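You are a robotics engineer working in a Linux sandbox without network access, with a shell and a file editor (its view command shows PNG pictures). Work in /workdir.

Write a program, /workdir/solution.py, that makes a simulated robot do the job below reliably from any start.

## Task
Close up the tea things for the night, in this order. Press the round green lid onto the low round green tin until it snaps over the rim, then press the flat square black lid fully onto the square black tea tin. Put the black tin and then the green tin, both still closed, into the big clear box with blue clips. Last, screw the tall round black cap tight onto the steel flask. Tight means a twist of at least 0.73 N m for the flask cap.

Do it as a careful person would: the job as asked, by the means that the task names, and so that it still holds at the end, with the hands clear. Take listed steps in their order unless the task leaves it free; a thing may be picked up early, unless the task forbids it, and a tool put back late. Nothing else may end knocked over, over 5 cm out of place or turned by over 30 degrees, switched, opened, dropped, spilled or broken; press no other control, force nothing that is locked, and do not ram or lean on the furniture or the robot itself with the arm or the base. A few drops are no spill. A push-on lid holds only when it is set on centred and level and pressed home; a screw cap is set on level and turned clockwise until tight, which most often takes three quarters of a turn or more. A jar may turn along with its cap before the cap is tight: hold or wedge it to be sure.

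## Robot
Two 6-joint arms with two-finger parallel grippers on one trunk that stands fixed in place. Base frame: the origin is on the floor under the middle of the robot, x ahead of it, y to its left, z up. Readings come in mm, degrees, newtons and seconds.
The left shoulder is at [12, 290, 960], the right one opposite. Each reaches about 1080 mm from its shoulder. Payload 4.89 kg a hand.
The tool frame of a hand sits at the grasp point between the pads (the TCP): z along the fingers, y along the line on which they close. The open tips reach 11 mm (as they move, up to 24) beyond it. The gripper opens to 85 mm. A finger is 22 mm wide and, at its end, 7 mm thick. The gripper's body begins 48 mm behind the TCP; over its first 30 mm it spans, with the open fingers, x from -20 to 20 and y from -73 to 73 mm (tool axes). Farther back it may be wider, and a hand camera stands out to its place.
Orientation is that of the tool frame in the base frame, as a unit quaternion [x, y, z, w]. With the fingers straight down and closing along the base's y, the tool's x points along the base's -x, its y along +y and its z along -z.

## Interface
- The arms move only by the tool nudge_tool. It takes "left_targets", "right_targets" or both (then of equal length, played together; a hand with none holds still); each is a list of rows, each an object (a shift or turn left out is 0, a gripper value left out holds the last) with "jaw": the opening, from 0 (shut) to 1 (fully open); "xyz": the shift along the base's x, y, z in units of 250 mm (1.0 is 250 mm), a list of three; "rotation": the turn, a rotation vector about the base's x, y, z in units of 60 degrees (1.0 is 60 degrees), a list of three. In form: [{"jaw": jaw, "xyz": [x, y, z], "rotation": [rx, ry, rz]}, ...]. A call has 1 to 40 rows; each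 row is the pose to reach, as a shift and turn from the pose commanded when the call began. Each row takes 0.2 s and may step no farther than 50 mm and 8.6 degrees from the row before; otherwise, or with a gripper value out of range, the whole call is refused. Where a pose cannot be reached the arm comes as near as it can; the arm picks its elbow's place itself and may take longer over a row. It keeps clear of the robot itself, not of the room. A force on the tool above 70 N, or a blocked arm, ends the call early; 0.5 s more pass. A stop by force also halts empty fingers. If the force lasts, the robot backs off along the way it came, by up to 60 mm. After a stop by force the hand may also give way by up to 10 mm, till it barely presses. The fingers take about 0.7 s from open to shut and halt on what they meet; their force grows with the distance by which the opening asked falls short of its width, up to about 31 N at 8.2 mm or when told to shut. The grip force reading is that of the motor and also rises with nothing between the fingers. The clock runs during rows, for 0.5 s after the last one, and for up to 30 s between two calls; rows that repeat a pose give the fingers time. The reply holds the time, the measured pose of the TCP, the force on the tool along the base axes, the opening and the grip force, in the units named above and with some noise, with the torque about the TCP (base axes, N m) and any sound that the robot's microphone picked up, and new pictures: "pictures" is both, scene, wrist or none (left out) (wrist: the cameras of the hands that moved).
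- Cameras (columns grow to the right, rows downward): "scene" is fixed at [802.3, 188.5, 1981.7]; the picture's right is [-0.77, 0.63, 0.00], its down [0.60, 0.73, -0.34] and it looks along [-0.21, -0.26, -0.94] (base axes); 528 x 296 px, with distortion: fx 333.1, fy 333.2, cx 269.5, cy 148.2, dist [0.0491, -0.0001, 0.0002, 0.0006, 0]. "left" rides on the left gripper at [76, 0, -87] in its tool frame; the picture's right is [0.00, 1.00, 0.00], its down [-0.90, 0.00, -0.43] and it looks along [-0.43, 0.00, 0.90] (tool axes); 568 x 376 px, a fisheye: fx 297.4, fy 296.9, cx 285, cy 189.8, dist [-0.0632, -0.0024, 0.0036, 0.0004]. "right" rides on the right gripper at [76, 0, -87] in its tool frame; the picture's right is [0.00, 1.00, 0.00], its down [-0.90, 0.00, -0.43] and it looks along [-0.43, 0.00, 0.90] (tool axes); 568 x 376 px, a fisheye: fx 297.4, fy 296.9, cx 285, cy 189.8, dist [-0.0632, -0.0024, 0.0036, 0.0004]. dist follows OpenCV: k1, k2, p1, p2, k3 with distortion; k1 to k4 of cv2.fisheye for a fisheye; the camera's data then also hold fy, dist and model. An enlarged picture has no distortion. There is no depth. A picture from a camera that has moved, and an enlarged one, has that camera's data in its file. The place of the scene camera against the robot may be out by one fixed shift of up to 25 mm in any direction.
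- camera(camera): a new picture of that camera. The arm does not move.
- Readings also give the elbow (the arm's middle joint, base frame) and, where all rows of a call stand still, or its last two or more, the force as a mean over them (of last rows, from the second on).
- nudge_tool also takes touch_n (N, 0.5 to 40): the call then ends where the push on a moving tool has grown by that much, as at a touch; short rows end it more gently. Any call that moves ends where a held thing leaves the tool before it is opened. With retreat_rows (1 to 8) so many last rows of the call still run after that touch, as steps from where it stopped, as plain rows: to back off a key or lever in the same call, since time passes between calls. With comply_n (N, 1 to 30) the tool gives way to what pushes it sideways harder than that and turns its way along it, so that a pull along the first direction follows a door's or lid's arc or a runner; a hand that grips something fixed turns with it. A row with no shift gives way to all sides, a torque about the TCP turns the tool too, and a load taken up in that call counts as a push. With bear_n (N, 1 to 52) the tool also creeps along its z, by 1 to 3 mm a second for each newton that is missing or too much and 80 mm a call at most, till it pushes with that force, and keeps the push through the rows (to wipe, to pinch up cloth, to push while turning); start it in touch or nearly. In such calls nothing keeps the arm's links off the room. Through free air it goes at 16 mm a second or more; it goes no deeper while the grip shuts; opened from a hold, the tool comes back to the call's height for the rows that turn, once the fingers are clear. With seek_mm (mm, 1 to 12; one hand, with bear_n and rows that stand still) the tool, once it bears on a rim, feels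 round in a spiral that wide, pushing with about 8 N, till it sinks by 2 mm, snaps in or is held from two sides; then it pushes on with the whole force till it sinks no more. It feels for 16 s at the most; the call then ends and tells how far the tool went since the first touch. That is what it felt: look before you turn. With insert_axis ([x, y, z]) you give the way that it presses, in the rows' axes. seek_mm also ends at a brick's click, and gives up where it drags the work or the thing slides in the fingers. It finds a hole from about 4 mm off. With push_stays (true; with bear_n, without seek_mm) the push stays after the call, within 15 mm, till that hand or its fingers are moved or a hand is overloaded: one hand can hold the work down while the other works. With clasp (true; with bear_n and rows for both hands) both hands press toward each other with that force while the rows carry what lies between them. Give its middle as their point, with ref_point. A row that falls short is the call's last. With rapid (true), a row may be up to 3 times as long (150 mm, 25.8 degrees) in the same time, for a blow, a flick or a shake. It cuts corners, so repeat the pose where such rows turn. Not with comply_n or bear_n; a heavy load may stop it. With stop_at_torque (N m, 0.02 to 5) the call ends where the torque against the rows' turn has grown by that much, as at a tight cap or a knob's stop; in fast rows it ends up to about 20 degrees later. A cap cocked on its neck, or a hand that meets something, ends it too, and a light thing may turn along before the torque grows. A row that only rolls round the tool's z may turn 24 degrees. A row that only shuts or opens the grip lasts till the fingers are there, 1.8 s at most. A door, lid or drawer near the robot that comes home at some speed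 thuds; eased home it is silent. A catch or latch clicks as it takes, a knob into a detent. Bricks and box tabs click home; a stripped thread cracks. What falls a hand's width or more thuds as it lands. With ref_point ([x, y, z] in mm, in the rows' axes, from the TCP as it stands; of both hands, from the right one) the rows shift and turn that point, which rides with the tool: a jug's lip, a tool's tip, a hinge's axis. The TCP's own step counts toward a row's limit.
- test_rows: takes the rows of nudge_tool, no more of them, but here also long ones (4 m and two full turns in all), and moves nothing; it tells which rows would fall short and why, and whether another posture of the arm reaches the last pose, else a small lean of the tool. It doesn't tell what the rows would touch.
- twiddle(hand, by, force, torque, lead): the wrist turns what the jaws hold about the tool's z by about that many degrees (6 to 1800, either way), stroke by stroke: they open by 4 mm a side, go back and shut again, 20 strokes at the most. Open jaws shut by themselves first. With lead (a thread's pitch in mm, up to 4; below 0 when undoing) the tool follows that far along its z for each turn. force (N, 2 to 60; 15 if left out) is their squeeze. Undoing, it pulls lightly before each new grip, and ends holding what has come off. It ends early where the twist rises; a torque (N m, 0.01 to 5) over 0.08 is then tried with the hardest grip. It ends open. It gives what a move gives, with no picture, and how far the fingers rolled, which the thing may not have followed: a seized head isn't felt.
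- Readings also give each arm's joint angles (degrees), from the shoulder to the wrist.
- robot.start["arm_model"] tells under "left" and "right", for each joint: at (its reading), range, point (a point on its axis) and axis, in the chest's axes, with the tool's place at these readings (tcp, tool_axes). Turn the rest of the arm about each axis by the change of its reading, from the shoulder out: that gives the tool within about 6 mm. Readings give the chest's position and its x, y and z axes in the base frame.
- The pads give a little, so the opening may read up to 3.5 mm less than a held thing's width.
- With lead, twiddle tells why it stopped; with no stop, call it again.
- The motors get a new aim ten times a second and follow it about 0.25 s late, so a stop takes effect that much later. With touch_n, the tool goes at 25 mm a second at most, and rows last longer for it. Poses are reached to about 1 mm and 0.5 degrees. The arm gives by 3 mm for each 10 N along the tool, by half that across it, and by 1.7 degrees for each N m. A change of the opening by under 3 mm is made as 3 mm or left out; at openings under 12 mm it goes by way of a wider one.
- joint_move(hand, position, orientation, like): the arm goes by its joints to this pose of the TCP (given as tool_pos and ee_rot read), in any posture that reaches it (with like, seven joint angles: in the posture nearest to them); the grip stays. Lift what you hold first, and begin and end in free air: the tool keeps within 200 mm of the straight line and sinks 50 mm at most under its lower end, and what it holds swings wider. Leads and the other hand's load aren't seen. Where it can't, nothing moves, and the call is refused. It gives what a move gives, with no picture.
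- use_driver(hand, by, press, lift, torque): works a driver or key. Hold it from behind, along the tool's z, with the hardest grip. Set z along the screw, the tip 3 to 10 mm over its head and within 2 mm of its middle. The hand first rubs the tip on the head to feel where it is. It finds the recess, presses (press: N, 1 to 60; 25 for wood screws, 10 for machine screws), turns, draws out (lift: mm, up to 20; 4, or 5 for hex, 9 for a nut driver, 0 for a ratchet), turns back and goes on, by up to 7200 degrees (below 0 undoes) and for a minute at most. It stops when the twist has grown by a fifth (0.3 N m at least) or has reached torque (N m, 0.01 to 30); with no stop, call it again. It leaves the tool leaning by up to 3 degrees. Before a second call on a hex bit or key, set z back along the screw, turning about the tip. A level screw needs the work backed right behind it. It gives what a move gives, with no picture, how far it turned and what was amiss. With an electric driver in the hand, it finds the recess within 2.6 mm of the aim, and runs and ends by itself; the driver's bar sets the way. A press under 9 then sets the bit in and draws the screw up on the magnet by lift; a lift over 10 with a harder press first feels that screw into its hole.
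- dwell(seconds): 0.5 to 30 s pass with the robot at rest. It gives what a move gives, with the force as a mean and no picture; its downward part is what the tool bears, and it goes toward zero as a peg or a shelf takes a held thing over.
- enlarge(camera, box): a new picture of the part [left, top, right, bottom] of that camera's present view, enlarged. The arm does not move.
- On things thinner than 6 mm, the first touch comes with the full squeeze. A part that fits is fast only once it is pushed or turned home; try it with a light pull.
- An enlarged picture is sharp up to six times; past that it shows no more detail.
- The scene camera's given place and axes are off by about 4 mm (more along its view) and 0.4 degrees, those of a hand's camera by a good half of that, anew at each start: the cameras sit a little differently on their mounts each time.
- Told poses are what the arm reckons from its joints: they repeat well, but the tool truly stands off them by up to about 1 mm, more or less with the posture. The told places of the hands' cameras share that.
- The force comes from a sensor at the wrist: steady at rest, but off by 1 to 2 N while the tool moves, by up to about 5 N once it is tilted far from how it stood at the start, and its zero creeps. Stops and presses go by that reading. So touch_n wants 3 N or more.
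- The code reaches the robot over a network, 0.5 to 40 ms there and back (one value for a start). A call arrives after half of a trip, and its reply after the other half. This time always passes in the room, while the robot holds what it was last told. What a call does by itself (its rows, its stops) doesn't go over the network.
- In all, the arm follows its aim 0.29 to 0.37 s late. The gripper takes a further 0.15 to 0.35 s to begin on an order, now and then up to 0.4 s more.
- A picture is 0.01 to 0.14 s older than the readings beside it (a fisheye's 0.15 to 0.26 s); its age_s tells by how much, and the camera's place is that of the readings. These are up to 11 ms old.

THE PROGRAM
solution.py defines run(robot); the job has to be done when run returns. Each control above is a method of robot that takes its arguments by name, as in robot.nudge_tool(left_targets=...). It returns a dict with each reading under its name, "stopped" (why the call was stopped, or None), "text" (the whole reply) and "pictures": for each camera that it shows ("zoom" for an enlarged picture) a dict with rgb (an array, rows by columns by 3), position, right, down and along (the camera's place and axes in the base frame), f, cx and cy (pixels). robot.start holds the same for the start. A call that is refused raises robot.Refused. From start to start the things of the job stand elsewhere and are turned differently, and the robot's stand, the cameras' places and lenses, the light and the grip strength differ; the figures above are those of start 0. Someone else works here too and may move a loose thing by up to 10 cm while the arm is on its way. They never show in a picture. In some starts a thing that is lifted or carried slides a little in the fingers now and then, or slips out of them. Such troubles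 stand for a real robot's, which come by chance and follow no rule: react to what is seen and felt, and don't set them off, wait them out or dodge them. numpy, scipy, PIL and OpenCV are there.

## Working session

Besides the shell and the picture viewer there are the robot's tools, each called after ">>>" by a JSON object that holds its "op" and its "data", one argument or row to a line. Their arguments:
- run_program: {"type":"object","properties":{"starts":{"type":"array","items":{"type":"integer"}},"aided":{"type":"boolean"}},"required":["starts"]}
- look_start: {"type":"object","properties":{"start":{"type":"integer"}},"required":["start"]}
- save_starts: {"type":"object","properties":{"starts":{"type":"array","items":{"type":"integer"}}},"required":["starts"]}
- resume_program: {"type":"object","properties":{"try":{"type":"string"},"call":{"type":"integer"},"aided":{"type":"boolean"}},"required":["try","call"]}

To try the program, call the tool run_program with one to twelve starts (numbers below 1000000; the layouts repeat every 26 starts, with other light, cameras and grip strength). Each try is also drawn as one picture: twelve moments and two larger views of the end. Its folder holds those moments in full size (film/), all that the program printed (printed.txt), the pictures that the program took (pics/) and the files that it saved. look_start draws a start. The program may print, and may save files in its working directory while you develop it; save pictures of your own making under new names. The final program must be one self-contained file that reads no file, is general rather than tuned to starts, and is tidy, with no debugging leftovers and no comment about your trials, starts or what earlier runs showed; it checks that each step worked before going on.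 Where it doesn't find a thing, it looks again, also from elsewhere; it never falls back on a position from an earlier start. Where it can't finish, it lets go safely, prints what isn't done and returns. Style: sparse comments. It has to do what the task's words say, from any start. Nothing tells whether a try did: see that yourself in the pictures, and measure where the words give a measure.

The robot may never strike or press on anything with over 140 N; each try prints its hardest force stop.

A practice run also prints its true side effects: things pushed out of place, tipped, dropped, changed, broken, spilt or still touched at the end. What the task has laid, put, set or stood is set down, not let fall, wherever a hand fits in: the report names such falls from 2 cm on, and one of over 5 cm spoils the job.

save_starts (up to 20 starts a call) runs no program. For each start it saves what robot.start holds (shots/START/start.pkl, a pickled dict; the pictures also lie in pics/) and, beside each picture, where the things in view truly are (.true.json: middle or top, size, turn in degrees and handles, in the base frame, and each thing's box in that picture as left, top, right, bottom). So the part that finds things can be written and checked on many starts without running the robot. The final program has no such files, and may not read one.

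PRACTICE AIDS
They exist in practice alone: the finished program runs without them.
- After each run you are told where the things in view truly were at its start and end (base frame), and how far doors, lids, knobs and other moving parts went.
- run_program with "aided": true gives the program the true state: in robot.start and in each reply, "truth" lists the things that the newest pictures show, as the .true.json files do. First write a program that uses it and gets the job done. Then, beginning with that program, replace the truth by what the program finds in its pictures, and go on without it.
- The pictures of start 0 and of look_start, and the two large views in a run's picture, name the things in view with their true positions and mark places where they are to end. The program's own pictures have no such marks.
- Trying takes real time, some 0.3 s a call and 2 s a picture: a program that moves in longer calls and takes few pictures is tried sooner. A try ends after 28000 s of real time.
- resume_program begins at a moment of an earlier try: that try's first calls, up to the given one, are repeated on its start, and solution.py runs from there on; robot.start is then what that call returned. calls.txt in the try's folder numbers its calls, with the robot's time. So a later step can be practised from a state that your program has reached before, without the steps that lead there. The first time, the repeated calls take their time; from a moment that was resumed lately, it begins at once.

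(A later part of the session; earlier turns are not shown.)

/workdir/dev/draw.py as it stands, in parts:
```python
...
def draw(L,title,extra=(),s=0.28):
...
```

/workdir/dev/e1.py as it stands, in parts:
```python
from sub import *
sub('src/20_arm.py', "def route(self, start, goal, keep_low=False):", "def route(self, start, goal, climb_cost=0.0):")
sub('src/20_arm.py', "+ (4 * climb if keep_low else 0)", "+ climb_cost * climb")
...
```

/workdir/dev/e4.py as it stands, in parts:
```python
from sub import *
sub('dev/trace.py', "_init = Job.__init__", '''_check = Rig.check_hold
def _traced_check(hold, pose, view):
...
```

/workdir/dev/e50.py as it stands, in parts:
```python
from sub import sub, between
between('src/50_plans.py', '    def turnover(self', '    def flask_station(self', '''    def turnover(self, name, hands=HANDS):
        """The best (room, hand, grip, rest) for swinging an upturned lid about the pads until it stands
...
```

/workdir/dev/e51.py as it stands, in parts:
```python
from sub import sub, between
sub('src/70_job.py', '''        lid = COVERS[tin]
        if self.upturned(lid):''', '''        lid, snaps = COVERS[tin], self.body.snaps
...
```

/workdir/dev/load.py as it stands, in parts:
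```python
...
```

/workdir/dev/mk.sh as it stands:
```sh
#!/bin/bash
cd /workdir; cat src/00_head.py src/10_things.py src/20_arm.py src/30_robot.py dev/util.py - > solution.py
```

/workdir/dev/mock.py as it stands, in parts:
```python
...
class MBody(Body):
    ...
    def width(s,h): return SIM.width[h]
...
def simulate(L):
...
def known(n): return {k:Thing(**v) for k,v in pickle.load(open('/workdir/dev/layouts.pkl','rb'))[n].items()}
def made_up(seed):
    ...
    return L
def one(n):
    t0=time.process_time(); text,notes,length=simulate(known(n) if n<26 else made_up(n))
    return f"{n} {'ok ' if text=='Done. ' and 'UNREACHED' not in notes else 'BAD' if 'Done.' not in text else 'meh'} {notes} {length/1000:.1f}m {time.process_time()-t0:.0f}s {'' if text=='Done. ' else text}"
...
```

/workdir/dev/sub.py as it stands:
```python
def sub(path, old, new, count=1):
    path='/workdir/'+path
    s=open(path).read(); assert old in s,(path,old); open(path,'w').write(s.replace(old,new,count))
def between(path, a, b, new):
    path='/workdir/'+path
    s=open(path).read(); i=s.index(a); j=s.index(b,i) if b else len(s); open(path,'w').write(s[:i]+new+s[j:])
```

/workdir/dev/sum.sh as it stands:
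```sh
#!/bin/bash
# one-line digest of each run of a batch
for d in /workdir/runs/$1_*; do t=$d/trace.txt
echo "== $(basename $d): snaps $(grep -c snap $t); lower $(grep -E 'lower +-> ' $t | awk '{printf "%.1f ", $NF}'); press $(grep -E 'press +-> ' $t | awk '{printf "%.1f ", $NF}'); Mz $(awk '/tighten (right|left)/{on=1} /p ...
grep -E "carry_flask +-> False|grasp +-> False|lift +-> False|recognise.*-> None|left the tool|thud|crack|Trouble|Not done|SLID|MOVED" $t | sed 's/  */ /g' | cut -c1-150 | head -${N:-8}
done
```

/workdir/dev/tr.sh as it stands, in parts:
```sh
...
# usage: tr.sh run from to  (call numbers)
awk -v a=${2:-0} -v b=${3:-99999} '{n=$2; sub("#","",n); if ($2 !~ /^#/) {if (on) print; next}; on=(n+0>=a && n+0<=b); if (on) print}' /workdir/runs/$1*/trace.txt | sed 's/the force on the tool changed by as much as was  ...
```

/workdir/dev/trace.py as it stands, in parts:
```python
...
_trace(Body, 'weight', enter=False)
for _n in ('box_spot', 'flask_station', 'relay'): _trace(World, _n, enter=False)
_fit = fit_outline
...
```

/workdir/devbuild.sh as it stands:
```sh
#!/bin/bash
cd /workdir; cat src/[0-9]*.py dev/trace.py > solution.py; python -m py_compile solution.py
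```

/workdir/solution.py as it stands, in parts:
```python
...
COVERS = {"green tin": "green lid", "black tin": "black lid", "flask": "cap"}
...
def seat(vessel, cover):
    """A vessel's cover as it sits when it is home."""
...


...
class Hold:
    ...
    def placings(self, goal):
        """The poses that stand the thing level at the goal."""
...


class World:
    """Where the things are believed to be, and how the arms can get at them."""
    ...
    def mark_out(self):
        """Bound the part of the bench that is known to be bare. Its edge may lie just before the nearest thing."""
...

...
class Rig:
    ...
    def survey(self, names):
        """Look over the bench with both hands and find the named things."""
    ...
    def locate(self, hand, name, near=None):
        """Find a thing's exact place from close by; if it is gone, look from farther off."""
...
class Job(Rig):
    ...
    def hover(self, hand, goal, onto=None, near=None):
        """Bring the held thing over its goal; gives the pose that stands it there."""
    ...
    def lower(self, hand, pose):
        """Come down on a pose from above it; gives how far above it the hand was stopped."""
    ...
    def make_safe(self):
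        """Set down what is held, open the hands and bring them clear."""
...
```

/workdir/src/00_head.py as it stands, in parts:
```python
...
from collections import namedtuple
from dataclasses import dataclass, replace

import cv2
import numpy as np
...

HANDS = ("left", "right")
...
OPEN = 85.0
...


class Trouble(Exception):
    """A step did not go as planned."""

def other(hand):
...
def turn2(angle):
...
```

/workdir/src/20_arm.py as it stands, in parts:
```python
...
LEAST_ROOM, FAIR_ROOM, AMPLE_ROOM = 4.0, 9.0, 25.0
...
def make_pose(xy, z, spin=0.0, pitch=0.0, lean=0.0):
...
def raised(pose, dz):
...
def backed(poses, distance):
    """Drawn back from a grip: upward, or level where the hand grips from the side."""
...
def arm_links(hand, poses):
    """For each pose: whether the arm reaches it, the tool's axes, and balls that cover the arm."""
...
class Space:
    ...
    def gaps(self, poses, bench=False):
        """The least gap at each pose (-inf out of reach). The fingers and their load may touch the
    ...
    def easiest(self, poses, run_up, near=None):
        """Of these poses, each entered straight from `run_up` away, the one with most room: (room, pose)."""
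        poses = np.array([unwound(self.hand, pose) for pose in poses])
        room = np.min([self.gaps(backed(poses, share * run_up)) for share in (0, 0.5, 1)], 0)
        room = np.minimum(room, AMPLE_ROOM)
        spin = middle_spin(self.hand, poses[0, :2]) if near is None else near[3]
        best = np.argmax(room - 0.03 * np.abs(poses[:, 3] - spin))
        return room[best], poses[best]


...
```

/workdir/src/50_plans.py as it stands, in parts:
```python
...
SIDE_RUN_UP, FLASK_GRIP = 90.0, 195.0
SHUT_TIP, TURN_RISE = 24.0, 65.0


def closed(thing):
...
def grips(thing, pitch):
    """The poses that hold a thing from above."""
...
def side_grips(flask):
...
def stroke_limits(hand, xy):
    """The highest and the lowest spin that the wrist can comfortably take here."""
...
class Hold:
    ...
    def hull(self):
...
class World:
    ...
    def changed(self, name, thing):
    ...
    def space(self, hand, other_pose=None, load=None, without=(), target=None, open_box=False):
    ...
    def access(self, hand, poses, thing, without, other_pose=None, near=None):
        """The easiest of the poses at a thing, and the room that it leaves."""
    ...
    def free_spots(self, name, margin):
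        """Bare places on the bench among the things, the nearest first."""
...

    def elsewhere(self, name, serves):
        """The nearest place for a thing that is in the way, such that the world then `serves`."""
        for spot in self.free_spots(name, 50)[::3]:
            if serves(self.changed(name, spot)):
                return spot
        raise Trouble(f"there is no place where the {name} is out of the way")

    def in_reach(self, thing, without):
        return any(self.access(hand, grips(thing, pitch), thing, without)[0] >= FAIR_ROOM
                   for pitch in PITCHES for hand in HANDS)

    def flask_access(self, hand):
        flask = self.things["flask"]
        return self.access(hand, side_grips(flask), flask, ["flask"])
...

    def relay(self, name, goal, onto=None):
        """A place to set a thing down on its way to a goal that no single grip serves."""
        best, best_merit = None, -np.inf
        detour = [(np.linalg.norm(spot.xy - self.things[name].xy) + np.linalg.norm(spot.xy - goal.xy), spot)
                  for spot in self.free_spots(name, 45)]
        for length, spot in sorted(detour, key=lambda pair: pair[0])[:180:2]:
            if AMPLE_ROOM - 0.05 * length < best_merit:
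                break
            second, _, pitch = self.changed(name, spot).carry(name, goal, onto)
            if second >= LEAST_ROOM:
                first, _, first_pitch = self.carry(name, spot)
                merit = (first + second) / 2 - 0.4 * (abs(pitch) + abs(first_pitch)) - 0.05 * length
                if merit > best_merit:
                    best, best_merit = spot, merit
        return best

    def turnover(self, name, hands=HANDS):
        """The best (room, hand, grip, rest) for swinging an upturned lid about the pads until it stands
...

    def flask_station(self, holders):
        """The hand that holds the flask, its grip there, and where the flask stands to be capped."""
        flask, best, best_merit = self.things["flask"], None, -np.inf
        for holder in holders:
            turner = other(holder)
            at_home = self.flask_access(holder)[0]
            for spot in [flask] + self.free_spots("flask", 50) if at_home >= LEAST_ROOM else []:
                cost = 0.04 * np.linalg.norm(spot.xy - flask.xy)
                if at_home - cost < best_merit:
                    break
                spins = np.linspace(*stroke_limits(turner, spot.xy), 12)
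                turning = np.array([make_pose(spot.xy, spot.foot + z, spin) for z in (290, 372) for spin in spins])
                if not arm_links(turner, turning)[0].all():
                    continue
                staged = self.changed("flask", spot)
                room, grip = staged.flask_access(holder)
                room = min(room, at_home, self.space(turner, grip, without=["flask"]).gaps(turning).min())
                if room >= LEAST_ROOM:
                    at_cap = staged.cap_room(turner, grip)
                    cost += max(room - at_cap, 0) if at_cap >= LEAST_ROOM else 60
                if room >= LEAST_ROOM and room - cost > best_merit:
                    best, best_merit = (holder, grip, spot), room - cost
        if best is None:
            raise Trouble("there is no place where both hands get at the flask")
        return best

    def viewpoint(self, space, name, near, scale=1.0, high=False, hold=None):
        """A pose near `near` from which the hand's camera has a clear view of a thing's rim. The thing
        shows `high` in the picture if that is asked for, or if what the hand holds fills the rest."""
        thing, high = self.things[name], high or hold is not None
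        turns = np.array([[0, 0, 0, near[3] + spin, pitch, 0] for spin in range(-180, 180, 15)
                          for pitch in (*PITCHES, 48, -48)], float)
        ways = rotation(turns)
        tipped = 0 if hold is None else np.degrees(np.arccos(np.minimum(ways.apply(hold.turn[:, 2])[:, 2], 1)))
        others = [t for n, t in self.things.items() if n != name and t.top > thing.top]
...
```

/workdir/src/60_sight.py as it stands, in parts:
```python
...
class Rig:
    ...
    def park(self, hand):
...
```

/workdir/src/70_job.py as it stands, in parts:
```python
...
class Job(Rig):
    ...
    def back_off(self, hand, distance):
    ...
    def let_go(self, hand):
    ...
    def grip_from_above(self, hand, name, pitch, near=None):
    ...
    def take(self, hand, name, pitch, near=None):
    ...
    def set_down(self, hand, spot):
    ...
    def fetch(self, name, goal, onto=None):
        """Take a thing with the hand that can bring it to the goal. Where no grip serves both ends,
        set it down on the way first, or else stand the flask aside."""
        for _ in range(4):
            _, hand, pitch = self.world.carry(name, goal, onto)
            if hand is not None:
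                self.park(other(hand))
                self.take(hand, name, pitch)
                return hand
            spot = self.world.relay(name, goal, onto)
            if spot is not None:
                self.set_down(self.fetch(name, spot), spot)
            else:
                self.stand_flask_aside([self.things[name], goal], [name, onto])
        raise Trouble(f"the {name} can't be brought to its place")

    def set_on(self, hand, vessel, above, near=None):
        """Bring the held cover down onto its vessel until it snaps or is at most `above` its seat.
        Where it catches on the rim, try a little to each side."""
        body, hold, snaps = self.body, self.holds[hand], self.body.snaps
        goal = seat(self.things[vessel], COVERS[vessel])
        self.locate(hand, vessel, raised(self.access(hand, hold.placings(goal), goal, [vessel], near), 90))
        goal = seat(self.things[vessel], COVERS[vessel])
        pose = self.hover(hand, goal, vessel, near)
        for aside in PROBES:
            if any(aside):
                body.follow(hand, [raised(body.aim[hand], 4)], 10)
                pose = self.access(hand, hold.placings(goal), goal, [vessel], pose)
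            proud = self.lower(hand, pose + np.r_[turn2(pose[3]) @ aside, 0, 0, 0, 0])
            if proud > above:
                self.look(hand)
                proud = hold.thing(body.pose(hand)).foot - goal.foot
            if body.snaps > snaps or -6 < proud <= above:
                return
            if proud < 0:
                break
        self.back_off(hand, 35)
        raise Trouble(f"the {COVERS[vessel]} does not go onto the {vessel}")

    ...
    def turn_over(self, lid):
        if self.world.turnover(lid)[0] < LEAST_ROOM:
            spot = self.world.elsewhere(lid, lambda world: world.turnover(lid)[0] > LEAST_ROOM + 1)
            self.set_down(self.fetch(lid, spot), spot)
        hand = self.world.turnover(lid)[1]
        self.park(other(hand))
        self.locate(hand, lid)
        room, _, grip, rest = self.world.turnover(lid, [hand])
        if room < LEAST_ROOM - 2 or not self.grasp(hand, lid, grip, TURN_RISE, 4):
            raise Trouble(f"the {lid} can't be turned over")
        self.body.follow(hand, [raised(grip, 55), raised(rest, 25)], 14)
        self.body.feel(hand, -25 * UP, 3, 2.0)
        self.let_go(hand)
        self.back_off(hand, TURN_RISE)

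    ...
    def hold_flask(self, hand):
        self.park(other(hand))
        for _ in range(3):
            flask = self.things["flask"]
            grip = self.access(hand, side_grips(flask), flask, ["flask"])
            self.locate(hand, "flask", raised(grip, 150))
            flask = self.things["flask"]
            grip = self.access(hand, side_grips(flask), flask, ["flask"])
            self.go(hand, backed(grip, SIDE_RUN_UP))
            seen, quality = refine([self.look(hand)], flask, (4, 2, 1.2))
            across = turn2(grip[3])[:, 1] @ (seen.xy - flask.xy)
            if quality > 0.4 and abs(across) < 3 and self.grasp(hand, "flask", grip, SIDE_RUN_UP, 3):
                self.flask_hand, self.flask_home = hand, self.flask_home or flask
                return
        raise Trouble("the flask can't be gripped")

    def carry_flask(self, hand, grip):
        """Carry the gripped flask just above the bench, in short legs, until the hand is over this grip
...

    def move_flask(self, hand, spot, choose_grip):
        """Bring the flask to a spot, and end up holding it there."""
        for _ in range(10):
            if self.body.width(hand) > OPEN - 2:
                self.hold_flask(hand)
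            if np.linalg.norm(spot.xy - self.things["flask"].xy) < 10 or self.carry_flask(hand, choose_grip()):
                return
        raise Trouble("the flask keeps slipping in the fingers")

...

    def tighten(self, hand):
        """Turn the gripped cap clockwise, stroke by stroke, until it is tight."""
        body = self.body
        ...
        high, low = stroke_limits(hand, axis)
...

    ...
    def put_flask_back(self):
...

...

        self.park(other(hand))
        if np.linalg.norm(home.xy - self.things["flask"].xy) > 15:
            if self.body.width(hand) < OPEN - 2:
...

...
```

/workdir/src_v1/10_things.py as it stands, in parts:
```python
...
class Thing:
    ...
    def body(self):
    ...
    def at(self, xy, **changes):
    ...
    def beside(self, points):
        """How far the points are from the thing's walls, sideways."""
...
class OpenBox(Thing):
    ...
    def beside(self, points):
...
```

```bash
cd /workdir; rm -rf src_v2; cp -r src src_v2; cd dev; cat > e52.py <<'EOF'
from sub import sub, between
sub('src/20_arm.py', '''        room = np.min([self.gaps(backed(poses, share * run_up)) for share in (0, 0.5, 1)], 0)
        room = np.minimum(room, AMPLE_ROOM)
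''', '''        way = [poses, raised(poses, 22), backed(poses, run_up / 2), backed(poses, run_up)]
        room = np.minimum(np.min([self.gaps(stage) for stage in way], 0), AMPLE_ROOM)
''')
between('src/50_plans.py', '    def elsewhere(self', '    def relay(self', '''    def elsewhere(self, name, serves):
        """The nearest place for a thing such that the world then `serves`, or None."""
        return next((spot for spot in self.free_spots(name, 50)[::3] if serves(self.changed(name, spot))), None)

    def in_reach(self, thing, without):
        return any(self.access(hand, grips(thing, pitch), thing, without)[0] >= FAIR_ROOM
                   for pitch in PITCHES for hand in HANDS)

    def flask_access(self, hand):
        flask = self.things["flask"]
        return self.access(hand, side_grips(flask), flask, ["flask"])

''')
between('src/50_plans.py', '    def flask_station(self', '    def viewpoint(self', '''    def turning_room(self, holder):
        """The room for one hand to hold the flask while the other turns its cap, and the holder's grip."""
        flask, turner = self.things["flask"], other(holder)
        spins = np.linspace(*stroke_limits(turner, flask.xy), 12)
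        turning = np.array([make_pose(flask.xy, flask.foot + z, spin) for z in (290, 372) for spin in spins])
        if not arm_links(turner, turning)[0].all():
            return -np.inf, None
        room, grip = self.flask_access(holder)
        return min(room, self.space(turner, grip, without=["flask"]).gaps(turning).min()), grip

    def capping(self, carriers, holders=HANDS):
        """The best plan for capping the flask. Moving the flask far, passing it to the other hand and
        moving the cap aside all count against a plan."""
        flask, best, best_merit = self.things["flask"], None, -np.inf

        def cap_room(world):
            cap = world.things.get("cap")
            world = world.changed("flask", spot)
            return world.access(other(holder), grips(cap, 0), cap, ["cap"], grip)[0] if cap else AMPLE_ROOM

        for carrier, holder in sorted(product(carriers, holders), key=lambda pair: pair[0] != pair[1]):
            at_home = self.flask_access(carrier)[0]
            for spot in [flask] + self.free_spots("flask", 50) if at_home >= LEAST_ROOM else []:
                cost = 0.04 * np.linalg.norm(spot.xy - flask.xy) + 30 * (carrier != holder)
                if at_home - cost < best_merit:
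                    break
                staged = self.changed("flask", spot)
                room, grip = staged.turning_room(holder)
                if room >= LEAST_ROOM and carrier != holder:
                    room = min(room, staged.flask_access(carrier)[0])
                if room < LEAST_ROOM:
                    continue
                room, at_cap, aside = min(room, at_home), cap_room(self), None
                merit = min(room, at_cap) - cost if at_cap >= LEAST_ROOM else room - cost - 60
                if merit > best_merit and at_cap < LEAST_ROOM:
                    aside = self.elsewhere("cap", lambda world: cap_room(world) >= FAIR_ROOM)
                if merit > best_merit and (at_cap >= LEAST_ROOM or aside):
                    best, best_merit = Capping(carrier, holder, spot, aside), merit
        if best is None:
            raise Trouble("there is no place where both hands get at the flask")
        return best

''')
sub('src/50_plans.py', '''SHUT_TIP, TURN_RISE = 24.0, 65.0
''', '''SHUT_TIP, TURN_RISE = 24.0, 65.0
Capping = namedtuple("Capping", "carrier holder flask_spot cap_spot")
''')
sub('src/00_head.py', '''from dataclasses import dataclass, replace
''', '''from dataclasses import dataclass, replace
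from itertools import product
''')
sub('src/70_job.py', "self.stand_flask_aside([self.things[name], goal], [name, onto])", "self.stand_flask_aside(name, goal, onto)")
sub('src/70_job.py', '''            spot = self.world.elsewhere(lid, lambda world: world.turnover(lid)[0] > LEAST_ROOM + 1)
            self.set_down(self.fetch(lid, spot), spot)
''', '''            self.move(lid, self.world.elsewhere(lid, lambda world: world.turnover(lid)[0] > LEAST_ROOM + 1))
''')
sub('src/70_job.py', '''                self.set_down(self.fetch(name, spot), spot)
            else:''', '''                self.move(name, spot)
            else:''')
sub('src/70_job.py', '''    def set_on(self, hand''', '''    def move(self, name, spot):
        if spot is None:
            raise Trouble(f"there is no better place for the {name}")
        self.set_down(self.fetch(name, spot), spot)

    def set_on(self, hand''')
sub('src/70_job.py', "self.flask_hand, self.flask_home = hand, self.flask_home or flask", "self.flask_hand, self.flask_home = self.flask_hand or hand, self.flask_home or flask")
between('src/70_job.py', '    def move_flask(self', '    def tighten(self', '''    def move_flask(self, hand, spot, choose_grip=None):
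        """Bring the flask to a spot, and end up holding it there."""
        for _ in range(10):
            if self.body.width(hand) > OPEN - 2:
                self.hold_flask(hand)
            if np.linalg.norm(spot.xy - self.things["flask"].xy) < 10:
                return
            grip = choose_grip() if choose_grip else self.world.changed("flask", spot).flask_access(hand)[1]
            if self.carry_flask(hand, grip):
                return
        raise Trouble("the flask keeps slipping in the fingers")

    def release_flask(self, hand):
        if self.body.width(hand) < OPEN - 2:
            self.let_go(hand)
            self.back_off(hand, SIDE_RUN_UP)

    def stand_flask_aside(self, name, goal, onto):
        """Move the flask to where it lets a hand get at a thing and at its goal."""
        hand = self.flask_hand or max(HANDS, key=lambda h: self.world.flask_access(h)[0])

        def serves(world):
            return (world.flask_access(hand)[0] >= FAIR_ROOM and world.in_reach(self.things[name], [name])
                    and world.in_reach(goal, [name, onto]))

        spot = None if serves(self.world) else self.world.elsewhere("flask", serves)
        if spot is None:
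            raise Trouble(f"the {name} can't be brought to its place")
        self.move_flask(hand, spot)
        self.release_flask(hand)

    def cap_flask(self):
        plan = self.world.capping([self.flask_hand] if self.flask_hand else HANDS)
        carrier, holder, turner = plan.carrier, plan.holder, other(plan.holder)
        if plan.cap_spot:
            self.move("cap", plan.cap_spot)
        self.hold_flask(carrier)
        spot = self.world.capping([carrier], [holder]).flask_spot
        self.move_flask(carrier, spot)
        if carrier != holder:
            self.release_flask(carrier)
            self.hold_flask(holder)
        wound = make_pose(spot.xy, 0, stroke_limits(turner, spot.xy)[0])
        if "cap" in self.things:
            self.take(turner, "cap", 0, wound)
            self.set_on(turner, "flask", 8, wound)
        else:
            self.grip_from_above(turner, "flask", 0, wound)
        self.tighten(turner)
        self.back_off(turner, 45)
        self.park(turner)
        if carrier != holder:
            self.release_flask(holder)

''')
sub('src/70_job.py', '''        self.park(other(hand))
        if np.linalg.norm(home.xy''', '''        if np.linalg.norm(home.xy''')
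sub('dev/trace.py', "'flask_station'", "'capping'")
EOF
python e52.py; sed -i 's/"""The best plan for capping/"""The best plan for capping/' ../src/50_plans.py; export OMP_NUM_THREADS=1; time python mock.py 260,313,271,292,307,299,360,371,385,414,341,283,288,412,7,18 2>&1 | cut -c1-260
```

```text
260 BAD greenlid:l0 flask:l237 blacklid:l24 blacktin:l24 blacktin:r36 26.3m 31s Trouble: the green tin can't be brought to its place. Trouble: the green tin can't be brought to its place. Not done: putting the green tin into the box, screwing the cap onto the 
313 BAD greenlid:l0 11.6m 20s Trouble: the black lid can't be brought to its place. Trouble: the black lid can't be brought to its place. Not done: closing the black tin, putting the black tin into the box, putting the green tin into the box, screwing the cap 
271 ok  greenlid:l0 blacklid:l24 blacktin:l36 greentin:l0 greentin:r0 cap:l0 flask:l192 cap:l0 flask:l192 33.5m 25s 
292 ok  greenlid:l0 blacklid:l0 blacktin:l36 greentin:l0 greentin:r0 cap:l0 flask:l324 cap:l0 flask:l324 31.8m 24s 
307 ok  greenlid:l0 blacklid:l0 blacktin:r24 greentin:l0 greentin:r0 cap:l0 flask:l138 cap:l0 flask:l138 32.0m 23s 
299 ok  greenlid:l0 flask:r92 blacklid:l12 blacktin:l12 blacktin:r12 greentin:r0 flask:r197 cap:r0 flask:r281 32.6m 20s 
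360 ok  greenlid:l0 blacklid:l0 blacktin:l24 greentin:l0 greentin:r0 cap:l0 flask:l168 cap:l0 flask:l168 30.9m 24s 
371 ok  greenlid:l0 blacklid:l0 blacktin:l0 blacktin:r0 greentin:l0 greentin:r0 cap:l0 flask:r321 cap:l0 flask:r321 31.0m 28s 
385 ok  greenlid:l0 blacklid:l0 blacktin:r12 greentin:l0 greentin:r0 cap:l0 flask:l264 cap:l0 flask:l264 31.9m 22s 
414 ok  greenlid:l0 blacklid:l12 blacktin:l12 blacktin:r0 greentin:r-12 cap:l0 flask:l259 cap:l0 flask:l259 31.5m 15s 
341 ok  greenlid:l0 blacklid:l0 blacktin:l0 blacktin:r0 greentin:r0 cap:l0 flask:r297 cap:l0 flask:r297 27.6m 17s 
283 ok  greenlid:l0 blacklid:l0 blacktin:l0 greentin:r0 flask:l214 cap:r0 flask:l214 22.8m 10s 
288 ok  greenlid:l0 blacklid:l12 blacktin:l12 greentin:r0 flask:l126 cap:r0 flask:l126 24.3m 8s 
412 ok  greenlid:l0 flask:l196 blacklid:l24 blacktin:l24 blacktin:r12 greentin:l0 greentin:r0 flask:l72 cap:r0 flask:l264 30.1m 33s 
7 ok  greenlid:l0 blacklid:l0 blacktin:r12 greentin:r0 cap:l0 flask:r180 cap:l0 flask:r180 24.6m 9s 
18 ok  greenlid:l0 blacklid:l0 blacktin:l0 blacktin:r36 greentin:r-12 cap:l-36 flask:r41 cap:l0 flask:r41 32.0m 11s 
real	2m44.923s
user	5m17.752s
sys	0m1.763s
```

```bash
cd /workdir/dev; python - <<'EOF'
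from sub import sub
sub('dev/mock.py','''def one(n):
    t0=time.process_time(); text,notes,length=simulate(known(n) if n<26 else made_up(n))''','''def shifted(seed):
    r=np.random.default_rng(seed); L=known(seed%26); k=sorted(L)[r.integers(7)]; front=L['box'].x-300
    while True:
        t=L[k].at(L[k].xy+r.uniform(60,100)*turn2(r.uniform(0,360))[:,0]); ring=t.hull()[:24]
        if front<t.x<1030 and all(o.beside(ring).min()>20 for n,o in L.items() if n!=k): break
    L[k]=t; return L
def any_layout(n): return known(n) if n<26 else made_up(n) if n<1040 else shifted(n)
def one(n):
    t0=time.process_time(); text,notes,length=simulate(any_layout(n))''')
sub('dev/draw.py',"known(n) if n<26 else made_up(n)","any_layout(n)")
EOF
export OMP_NUM_THREADS=1; nohup python mock.py 1040 1248 > m3.txt 2>&1 &
cd /workdir; ./devbuild.sh
```

```text
(no output)
```

>>> {"op": "run_program", "data": {
  "starts": [7,18],
  "aided": true
}}

```text
start 7: the program ran to its end; ended at 517 s after 251 calls; force stops 0; side effects: none; picture: runs/026_start7/film.png
truly, at the start (base frame, mm): matcha tin middle [644.0, 205.0, 872.0], turned -116.0 degrees; tea tin middle [777.0, 102.0, 906.0], turned -28.0 degrees; clip box middle [846.0, -250.0, 900.0], turned -90.0 degrees; steel flask middle [917.0, 88.0, 990.0], turned 60.0 degrees
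truly, at the end (base frame, mm): matcha tin middle [857.0, -275.0, 883.0], turned 154.0 degrees; tea tin middle [761.0, -204.0, 910.0], turned 1.0 degrees; clip box middle [846.0, -250.0, 900.0], turned -90.0 degrees; steel flask middle [918.0, 87.0, 990.0], turned 60.0 degrees
truly, parts that move: left box clip turns from 0 (shut) to 198 (open) degrees: 196.7 at the start, 196.7 to 196.7 on the way, 196.7 at the end; right box clip turns from 0 (shut) to 198 (open) degrees: 196.7 at the start, 196.7 to 196.7 on the way, 196.7 at the end; middle bench drawer slides from 0 (shut) to 340 (open) mm: 0 at the start, 0 to 0 on the way, 0 at the end; left bench drawer slides from 0 (shut) to 340 (open) mm: 0 at the start, 0 to 0 on the way, 0 at the end
[517s #251] Done.
[517s #251] cpu 32s pictures 41

start 18: the program ran to its end; ended at 532 s after 247 calls; force stops 0; side effects: none; picture: runs/026_start18/film.png
truly, at the start (base frame, mm): matcha tin middle [660.0, 200.0, 872.0], turned 108.0 degrees; tea tin middle [861.0, 120.0, 906.0], turned -66.0 degrees; clip box middle [846.0, -300.0, 900.0], turned -90.0 degrees; steel flask middle [755.0, 59.0, 990.0], turned -8.0 degrees
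truly, at the end (base frame, mm): matcha tin middle [856.0, -325.0, 883.0], turned -57.0 degrees; tea tin middle [761.0, -255.0, 910.0], turned 0.0 degrees; clip box middle [846.0, -300.0, 900.0], turned -90.0 degrees; steel flask middle [757.0, 58.0, 990.0], turned -5.0 degrees
truly, parts that move: left box clip turns from 0 (shut) to 198 (open) degrees: 196.7 at the start, 196.7 to 196.7 on the way, 196.7 at the end; middle bench drawer slides from 0 (shut) to 340 (open) mm: 0 at the start, 0 to 0 on the way, 0 at the end; left bench drawer slides from 0 (shut) to 340 (open) mm: 0 at the start, 0 to 0 on the way, 0 at the end; right box clip turns from 0 (shut) to 198 (open) degrees: 196.7 at the start, 196.7 to 196.7 on the way, 196.7 at the end
[532s #247] Done.
[532s #247] cpu 31s pictures 41
```

```bash
cd /workdir; dev/sum.sh 026; for s in 7 18; do grep -E "capping|move |take |hold_flask|move_flask" runs/026_start$s/trace.txt | sed 's/  */ /g' | cut -c1-170; echo; done; wc -l dev/m3.txt; grep -v " ok " dev/m3.txt | cut -c1-260; pgrep -f mock.py
```

```text
== 026_start18: snaps 2; lower 0.7 1.4 -3.4 0.4 5.4 2.3 ; press -0.8 -0.5 ; Mz 1.09
 250.8 #110 SLID black tin [-0.0, 0.0, 3.5] tilt 0.0
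 349.6 #156 recognise View box -> None
== 026_start7: snaps 2; lower 0.8 1.4 0.8 7.3 -0.1 2.7 ; press 0.1 0.6 ; Mz 0.97
 47.2 #18 take left green lid 0
 120.8 #52 take left black lid 0
 202.2 #90 take right black tin 12
 250.0 #114 take right green tin 0
 294.4 #136 capping (left,right) -> (right,right,flask(760.0,160.0,y0.0,f850.0),cap(780.0,280.0,y-0.0,f850.0))
 294.4 #136 move cap cap(780.0,280.0,y-0.0,f850.0)
 303.6 #137 take left cap 0
 337.2 #155 hold_flask right
 366.8 #165 capping (right) (right) -> (right,right,flask(740.0,120.0,y0.0,f850.0),None)
 366.8 #165 move_flask right flask(740.0,120.0,y0.0,f850.0)
 405.7 #192 take left cap 0 [740.0, 120.0, 0.0, 144.6, 0.0, 0.0]
 469.3 #221 move_flask right closed flask(915.6,88.7,y0.0,f850.0) f

 46.8 #18 take left green lid 0
 119.3 #50 take left black lid 0
 213.8 #96 move black tin closed black tin(660.0,-100.0,y24.3,f850.0)
 221.3 #97 take left black tin 0
 268.0 #116 take right black tin 0
 316.8 #142 take right green tin -12
 374.9 #168 capping (left,right) -> (left,left,flask(660.0,20.0,y0.0,f850.0),None)
 374.9 #168 hold_flask left
 403.1 #180 capping (left) (left) -> (left,left,flask(660.0,20.0,y0.0,f850.0),None)
 403.1 #180 move_flask left flask(660.0,20.0,y0.0,f850.0)
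 428.6 #197 take right cap 0 [660.0, 20.0, 0.0, 183.9, 0.0, 0.0]
 496.4 #227 move_flask left closed flask(754.1,58.4,y0.0,f850.0) f

208 dev/m3.txt
1182 BAD greenlid:l0 blacklid:l0 blacktin:l12 greentin:r24 flask:l124 cap:r0 flask:l0 cap:r0 26.0m 13s Trouble: the right hand has no room at the cap. Trouble: the right hand has no room at the cap. Not done: screwing the cap onto the flask, putting the flask 
1235 meh UNREACHED[318.0, -447.0, 1258.0, 1.0, 0.0, 0.0] greenlid:l0 blacklid:l0 blacktin:l0 greentin:r24 flask:l177 cap:r0 flask:l177 25.0m 9s 
```

View /workdir/runs/026_start7/film.png

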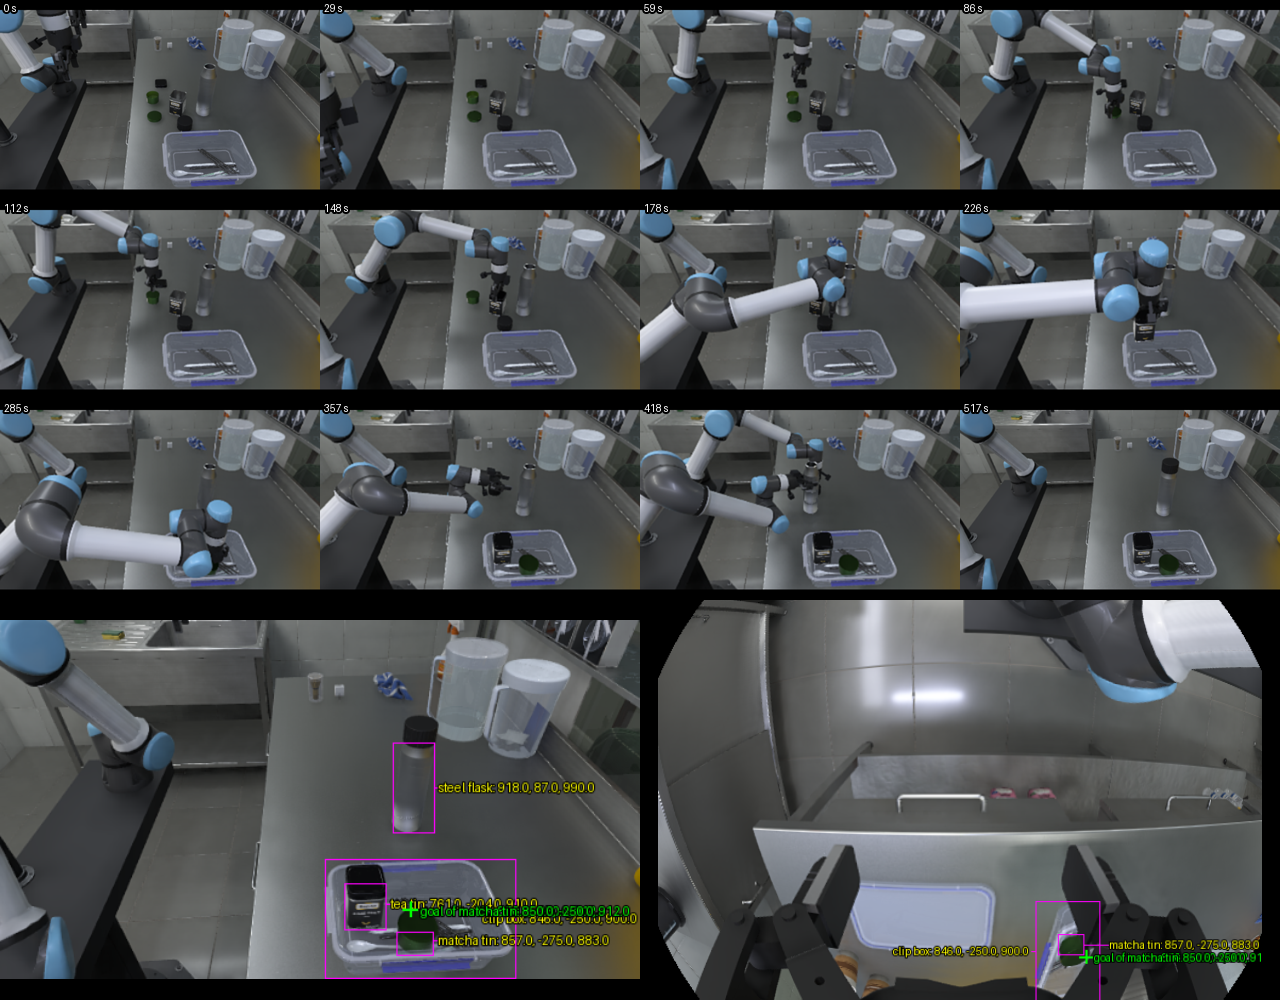

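```bash
cd /workdir/dev; python - <<'EOF'
from sub import sub
sub('src/20_arm.py','best = np.argmax(room - 0.03 * np.abs(poses[:, 3] - spin))','best = np.argmax(room - 0.03 * np.abs(poses[:, 3] - spin) - 20 * (room < LEAST_ROOM))')
EOF
cat > h_paths.py <<'EOF'

# harness: flask stood aside first, lids first laid off-centre, flask passed to the other hand
_perform = Job.perform
def _aside_first(self, step):
    if self.world.fence is None:
        self.make_safe(); self.survey(sorted(self.loose)); self.world.mark_out()
        home = self.things['flask']
        spot = self.world.elsewhere('flask', lambda w: np.linalg.norm(w.things['flask'].xy - home.xy) > 60 and w.flask_access('left')[0] >= 15
                                    and all(w.in_reach(w.things[n], [n]) for n in ('black tin', 'green tin', 'black lid', 'green lid')))
        try:
            if spot: self.move_flask('left', spot); self.release_flask('left')
        except Trouble as t: print('harness:', t); self.make_safe()
    return _perform(self, step)
Job.perform = _aside_first
_set_on, _spoilt = Job.set_on, set()
def _crooked(self, hand, vessel, above, near=None):
    if vessel == 'flask' or vessel in _spoilt: return _set_on(self, hand, vessel, above, near)
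    _spoilt.add(vessel)
    hold = self.holds[hand]; goal = seat(self.things[vessel], COVERS[vessel])
    self.locate(hand, vessel, raised(self.access(hand, hold.placings(goal), goal, [vessel], near), 90))
    goal = seat(self.things[vessel], COVERS[vessel])
    pose = self.hover(hand, goal, vessel, near)
    self.lower(hand, pose + np.r_[turn2(pose[3]) @ [6.0, 0], 0, 0, 0, 0])
    self.body.feel = lambda *a, **k: delattr(self.body, 'feel')
Job.set_on = _crooked
_capping = World.capping
World.capping = lambda self, carriers, holders=HANDS: _capping(self, ['left'], ['right'])
EOF
export OMP_NUM_THREADS=1; python mock.py 1182,12 | cut -c1-200; cd ..; ./devbuild.sh; cat dev/h_paths.py >> solution.py; python -m py_compile solution.py && echo built
```

```text
1182 ok  greenlid:l0 blacklid:l0 blacktin:l12 greentin:r-12 flask:l124 cap:r0 flask:l124 24.4m 9s 
12 ok  greenlid:l0 blacklid:l0 blacktin:l12 greentin:r-12 flask:l138 cap:r0 flask:l138 23.5m 8s 
built
```

>>> {"op": "run_program", "data": {
  "starts": [12,14,25],
  "aided": true
}}

```text
start 12: the program ran to its end; ended at 617 s after 336 calls; force stops 0; side effects: tea tin/cap is still touched; picture: runs/027_start12/film.png
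truly, at the start (base frame, mm): matcha tin middle [491.0, 392.0, 872.0], turned 97.0 degrees; tea tin middle [861.0, 323.0, 906.0], turned 145.0 degrees; clip box middle [746.0, -200.0, 900.0], turned -90.0 degrees; steel flask middle [710.0, 145.0, 990.0], turned -98.0 degrees
truly, at the end (base frame, mm): matcha tin middle [491.0, 394.0, 872.0], turned 96.0 degrees; tea tin middle [860.0, 324.0, 906.0], turned 145.0 degrees; clip box middle [746.0, -200.0, 900.0], turned -90.0 degrees; steel flask middle [680.0, 199.0, 990.0], turned -89.0 degrees; lid middle [860.0, 321.0, 1015.0], turned -125.0 degrees; flask cap middle [700.0, 30.0, 873.0], turned -90.0 degrees; matcha tin lid middle [491.0, 394.0, 891.0], turned -86.0 degrees; water pitcher middle [1099.0, 644.0, 1000.0], turned -111.0 degrees; water pitcher lid middle [1116.0, 638.0, 1137.0], turned -111.0 degrees; left box clip middle [750.0, -87.0, 922.0], turned to 196.7 degrees (shut 0.0, open 198.0); sachet pitcher middle [1243.0, 505.0, 985.0], turned -81.0 degrees; tea sachet middle [1252.0, 492.0, 903.0], turned -40.0 degrees; tea sachet middle [1251.0, 494.0, 885.0], turned -60.0 degrees
truly, parts that move: right box clip turns from 0 (shut) to 198 (open) degrees: 196.7 at the start, 196.7 to 196.7 on the way, 196.7 at the end; left box clip turns from 0 (shut) to 198 (open) degrees: 196.7 at the start, 196.7 to 196.7 on the way, 196.7 at the end; middle bench drawer slides from 0 (shut) to 340 (open) mm: 0 at the start, 0 to 0 on the way, 0 at the end; left bench drawer slides from 0 (shut) to 340 (open) mm: 0 at the start, 0 to 0 on the way, 0 at the end
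[165s #85] Trouble: the green tin is not where it was seen.
[233s #113] Trouble: the green tin is not where it was seen.
[398s #199] Trouble: the black tin is not where it was seen.
[617s #336] Trouble: the black lid does not go onto the black tin.
[617s #336] Trouble: the left hand has no room at the black lid.
[617s #336] The hands may not be clear: the left hand has no room at the black lid.
[617s #336] Not done: closing the black tin, putting the black tin into the box, putting the green tin into the box, screwing the cap onto the flask, putting the flask back.
[617s #336] cpu 40s pictures 80

start 14: the program ran to its end; ended at 294 s after 138 calls; force stops 0; side effects: none; picture: runs/027_start14/film.png
truly, at the start (base frame, mm): matcha tin middle [434.0, 247.0, 872.0], turned 174.0 degrees; tea tin middle [848.0, 342.0, 906.0], turned -10.0 degrees; clip box middle [696.0, -250.0, 900.0], turned -90.0 degrees; steel flask middle [643.0, 230.0, 990.0], turned -151.0 degrees
truly, at the end (base frame, mm): matcha tin middle [434.0, 247.0, 872.0], turned 174.0 degrees; tea tin middle [848.0, 342.0, 906.0], turned -10.0 degrees; clip box middle [696.0, -250.0, 900.0], turned -90.0 degrees; steel flask middle [698.0, 259.0, 990.0], turned -144.0 degrees
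truly, parts that move: left box clip turns from 0 (shut) to 198 (open) degrees: 196.7 at the start, 196.7 to 196.7 on the way, 196.7 at the end; right box clip turns from 0 (shut) to 198 (open) degrees: 196.7 at the start, 196.7 to 196.7 on the way, 196.7 at the end; middle bench drawer slides from 0 (shut) to 340 (open) mm: 0 at the start, 0 to 0 on the way, 0 at the end
[159s #81] Trouble: the green tin is not where it was seen.
[225s #109] Trouble: the green tin is not where it was seen.
[289s #137] Trouble: the green tin is not where it was seen.
[294s #138] Not done: closing the green tin, closing the black tin, putting the black tin into the box, putting the green tin into the box, screwing the cap onto the flask, putting the flask back.
[294s #138] cpu 26s pictures 42

start 25: the program ran to its end; ended at 703 s after 344 calls; force stops 0; side effects: none; picture: runs/027_start25/film.png
truly, at the start (base frame, mm): matcha tin middle [409.0, 319.0, 872.0], turned -172.0 degrees; tea tin middle [812.0, 380.0, 906.0], turned -131.0 degrees; clip box middle [696.0, -300.0, 900.0], turned -90.0 degrees; steel flask middle [874.0, 235.0, 990.0], turned -89.0 degrees
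truly, at the end (base frame, mm): matcha tin middle [409.0, 320.0, 872.0], turned -173.0 degrees; tea tin middle [812.0, 380.0, 906.0], turned -131.0 degrees; clip box middle [696.0, -300.0, 900.0], turned -90.0 degrees; steel flask middle [800.0, 240.0, 990.0], turned -89.0 degrees; matcha tin lid middle [409.0, 320.0, 891.0], turned -89.0 degrees
truly, parts that move: left box clip turns from 0 (shut) to 198 (open) degrees: 196.7 at the start, 196.7 to 196.7 on the way, 196.7 at the end; right box clip turns from 0 (shut) to 198 (open) degrees: 196.7 at the start, 196.7 to 196.7 on the way, 196.7 at the end; middle bench drawer slides from 0 (shut) to 340 (open) mm: 0 at the start, 0 to 0 on the way, 0 at the end; left bench drawer slides from 0 (shut) to 340 (open) mm: 0 at the start, 0 to 0 on the way, 0 at the end
[167s #81] Trouble: the green tin is not where it was seen.
[337s #179] Trouble: the green tin is not where it was seen.
[503s #271] Trouble: the black tin is not where it was seen.
[592s #306] Trouble: the black lid is nowhere to be seen.
[688s #342] Trouble: the black lid is nowhere to be seen.
[703s #344] Not done: closing the black tin, putting the black tin into the box, putting the green tin into the box, screwing the cap onto the flask, putting the flask back.
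[703s #344] cpu 61s pictures 89
```

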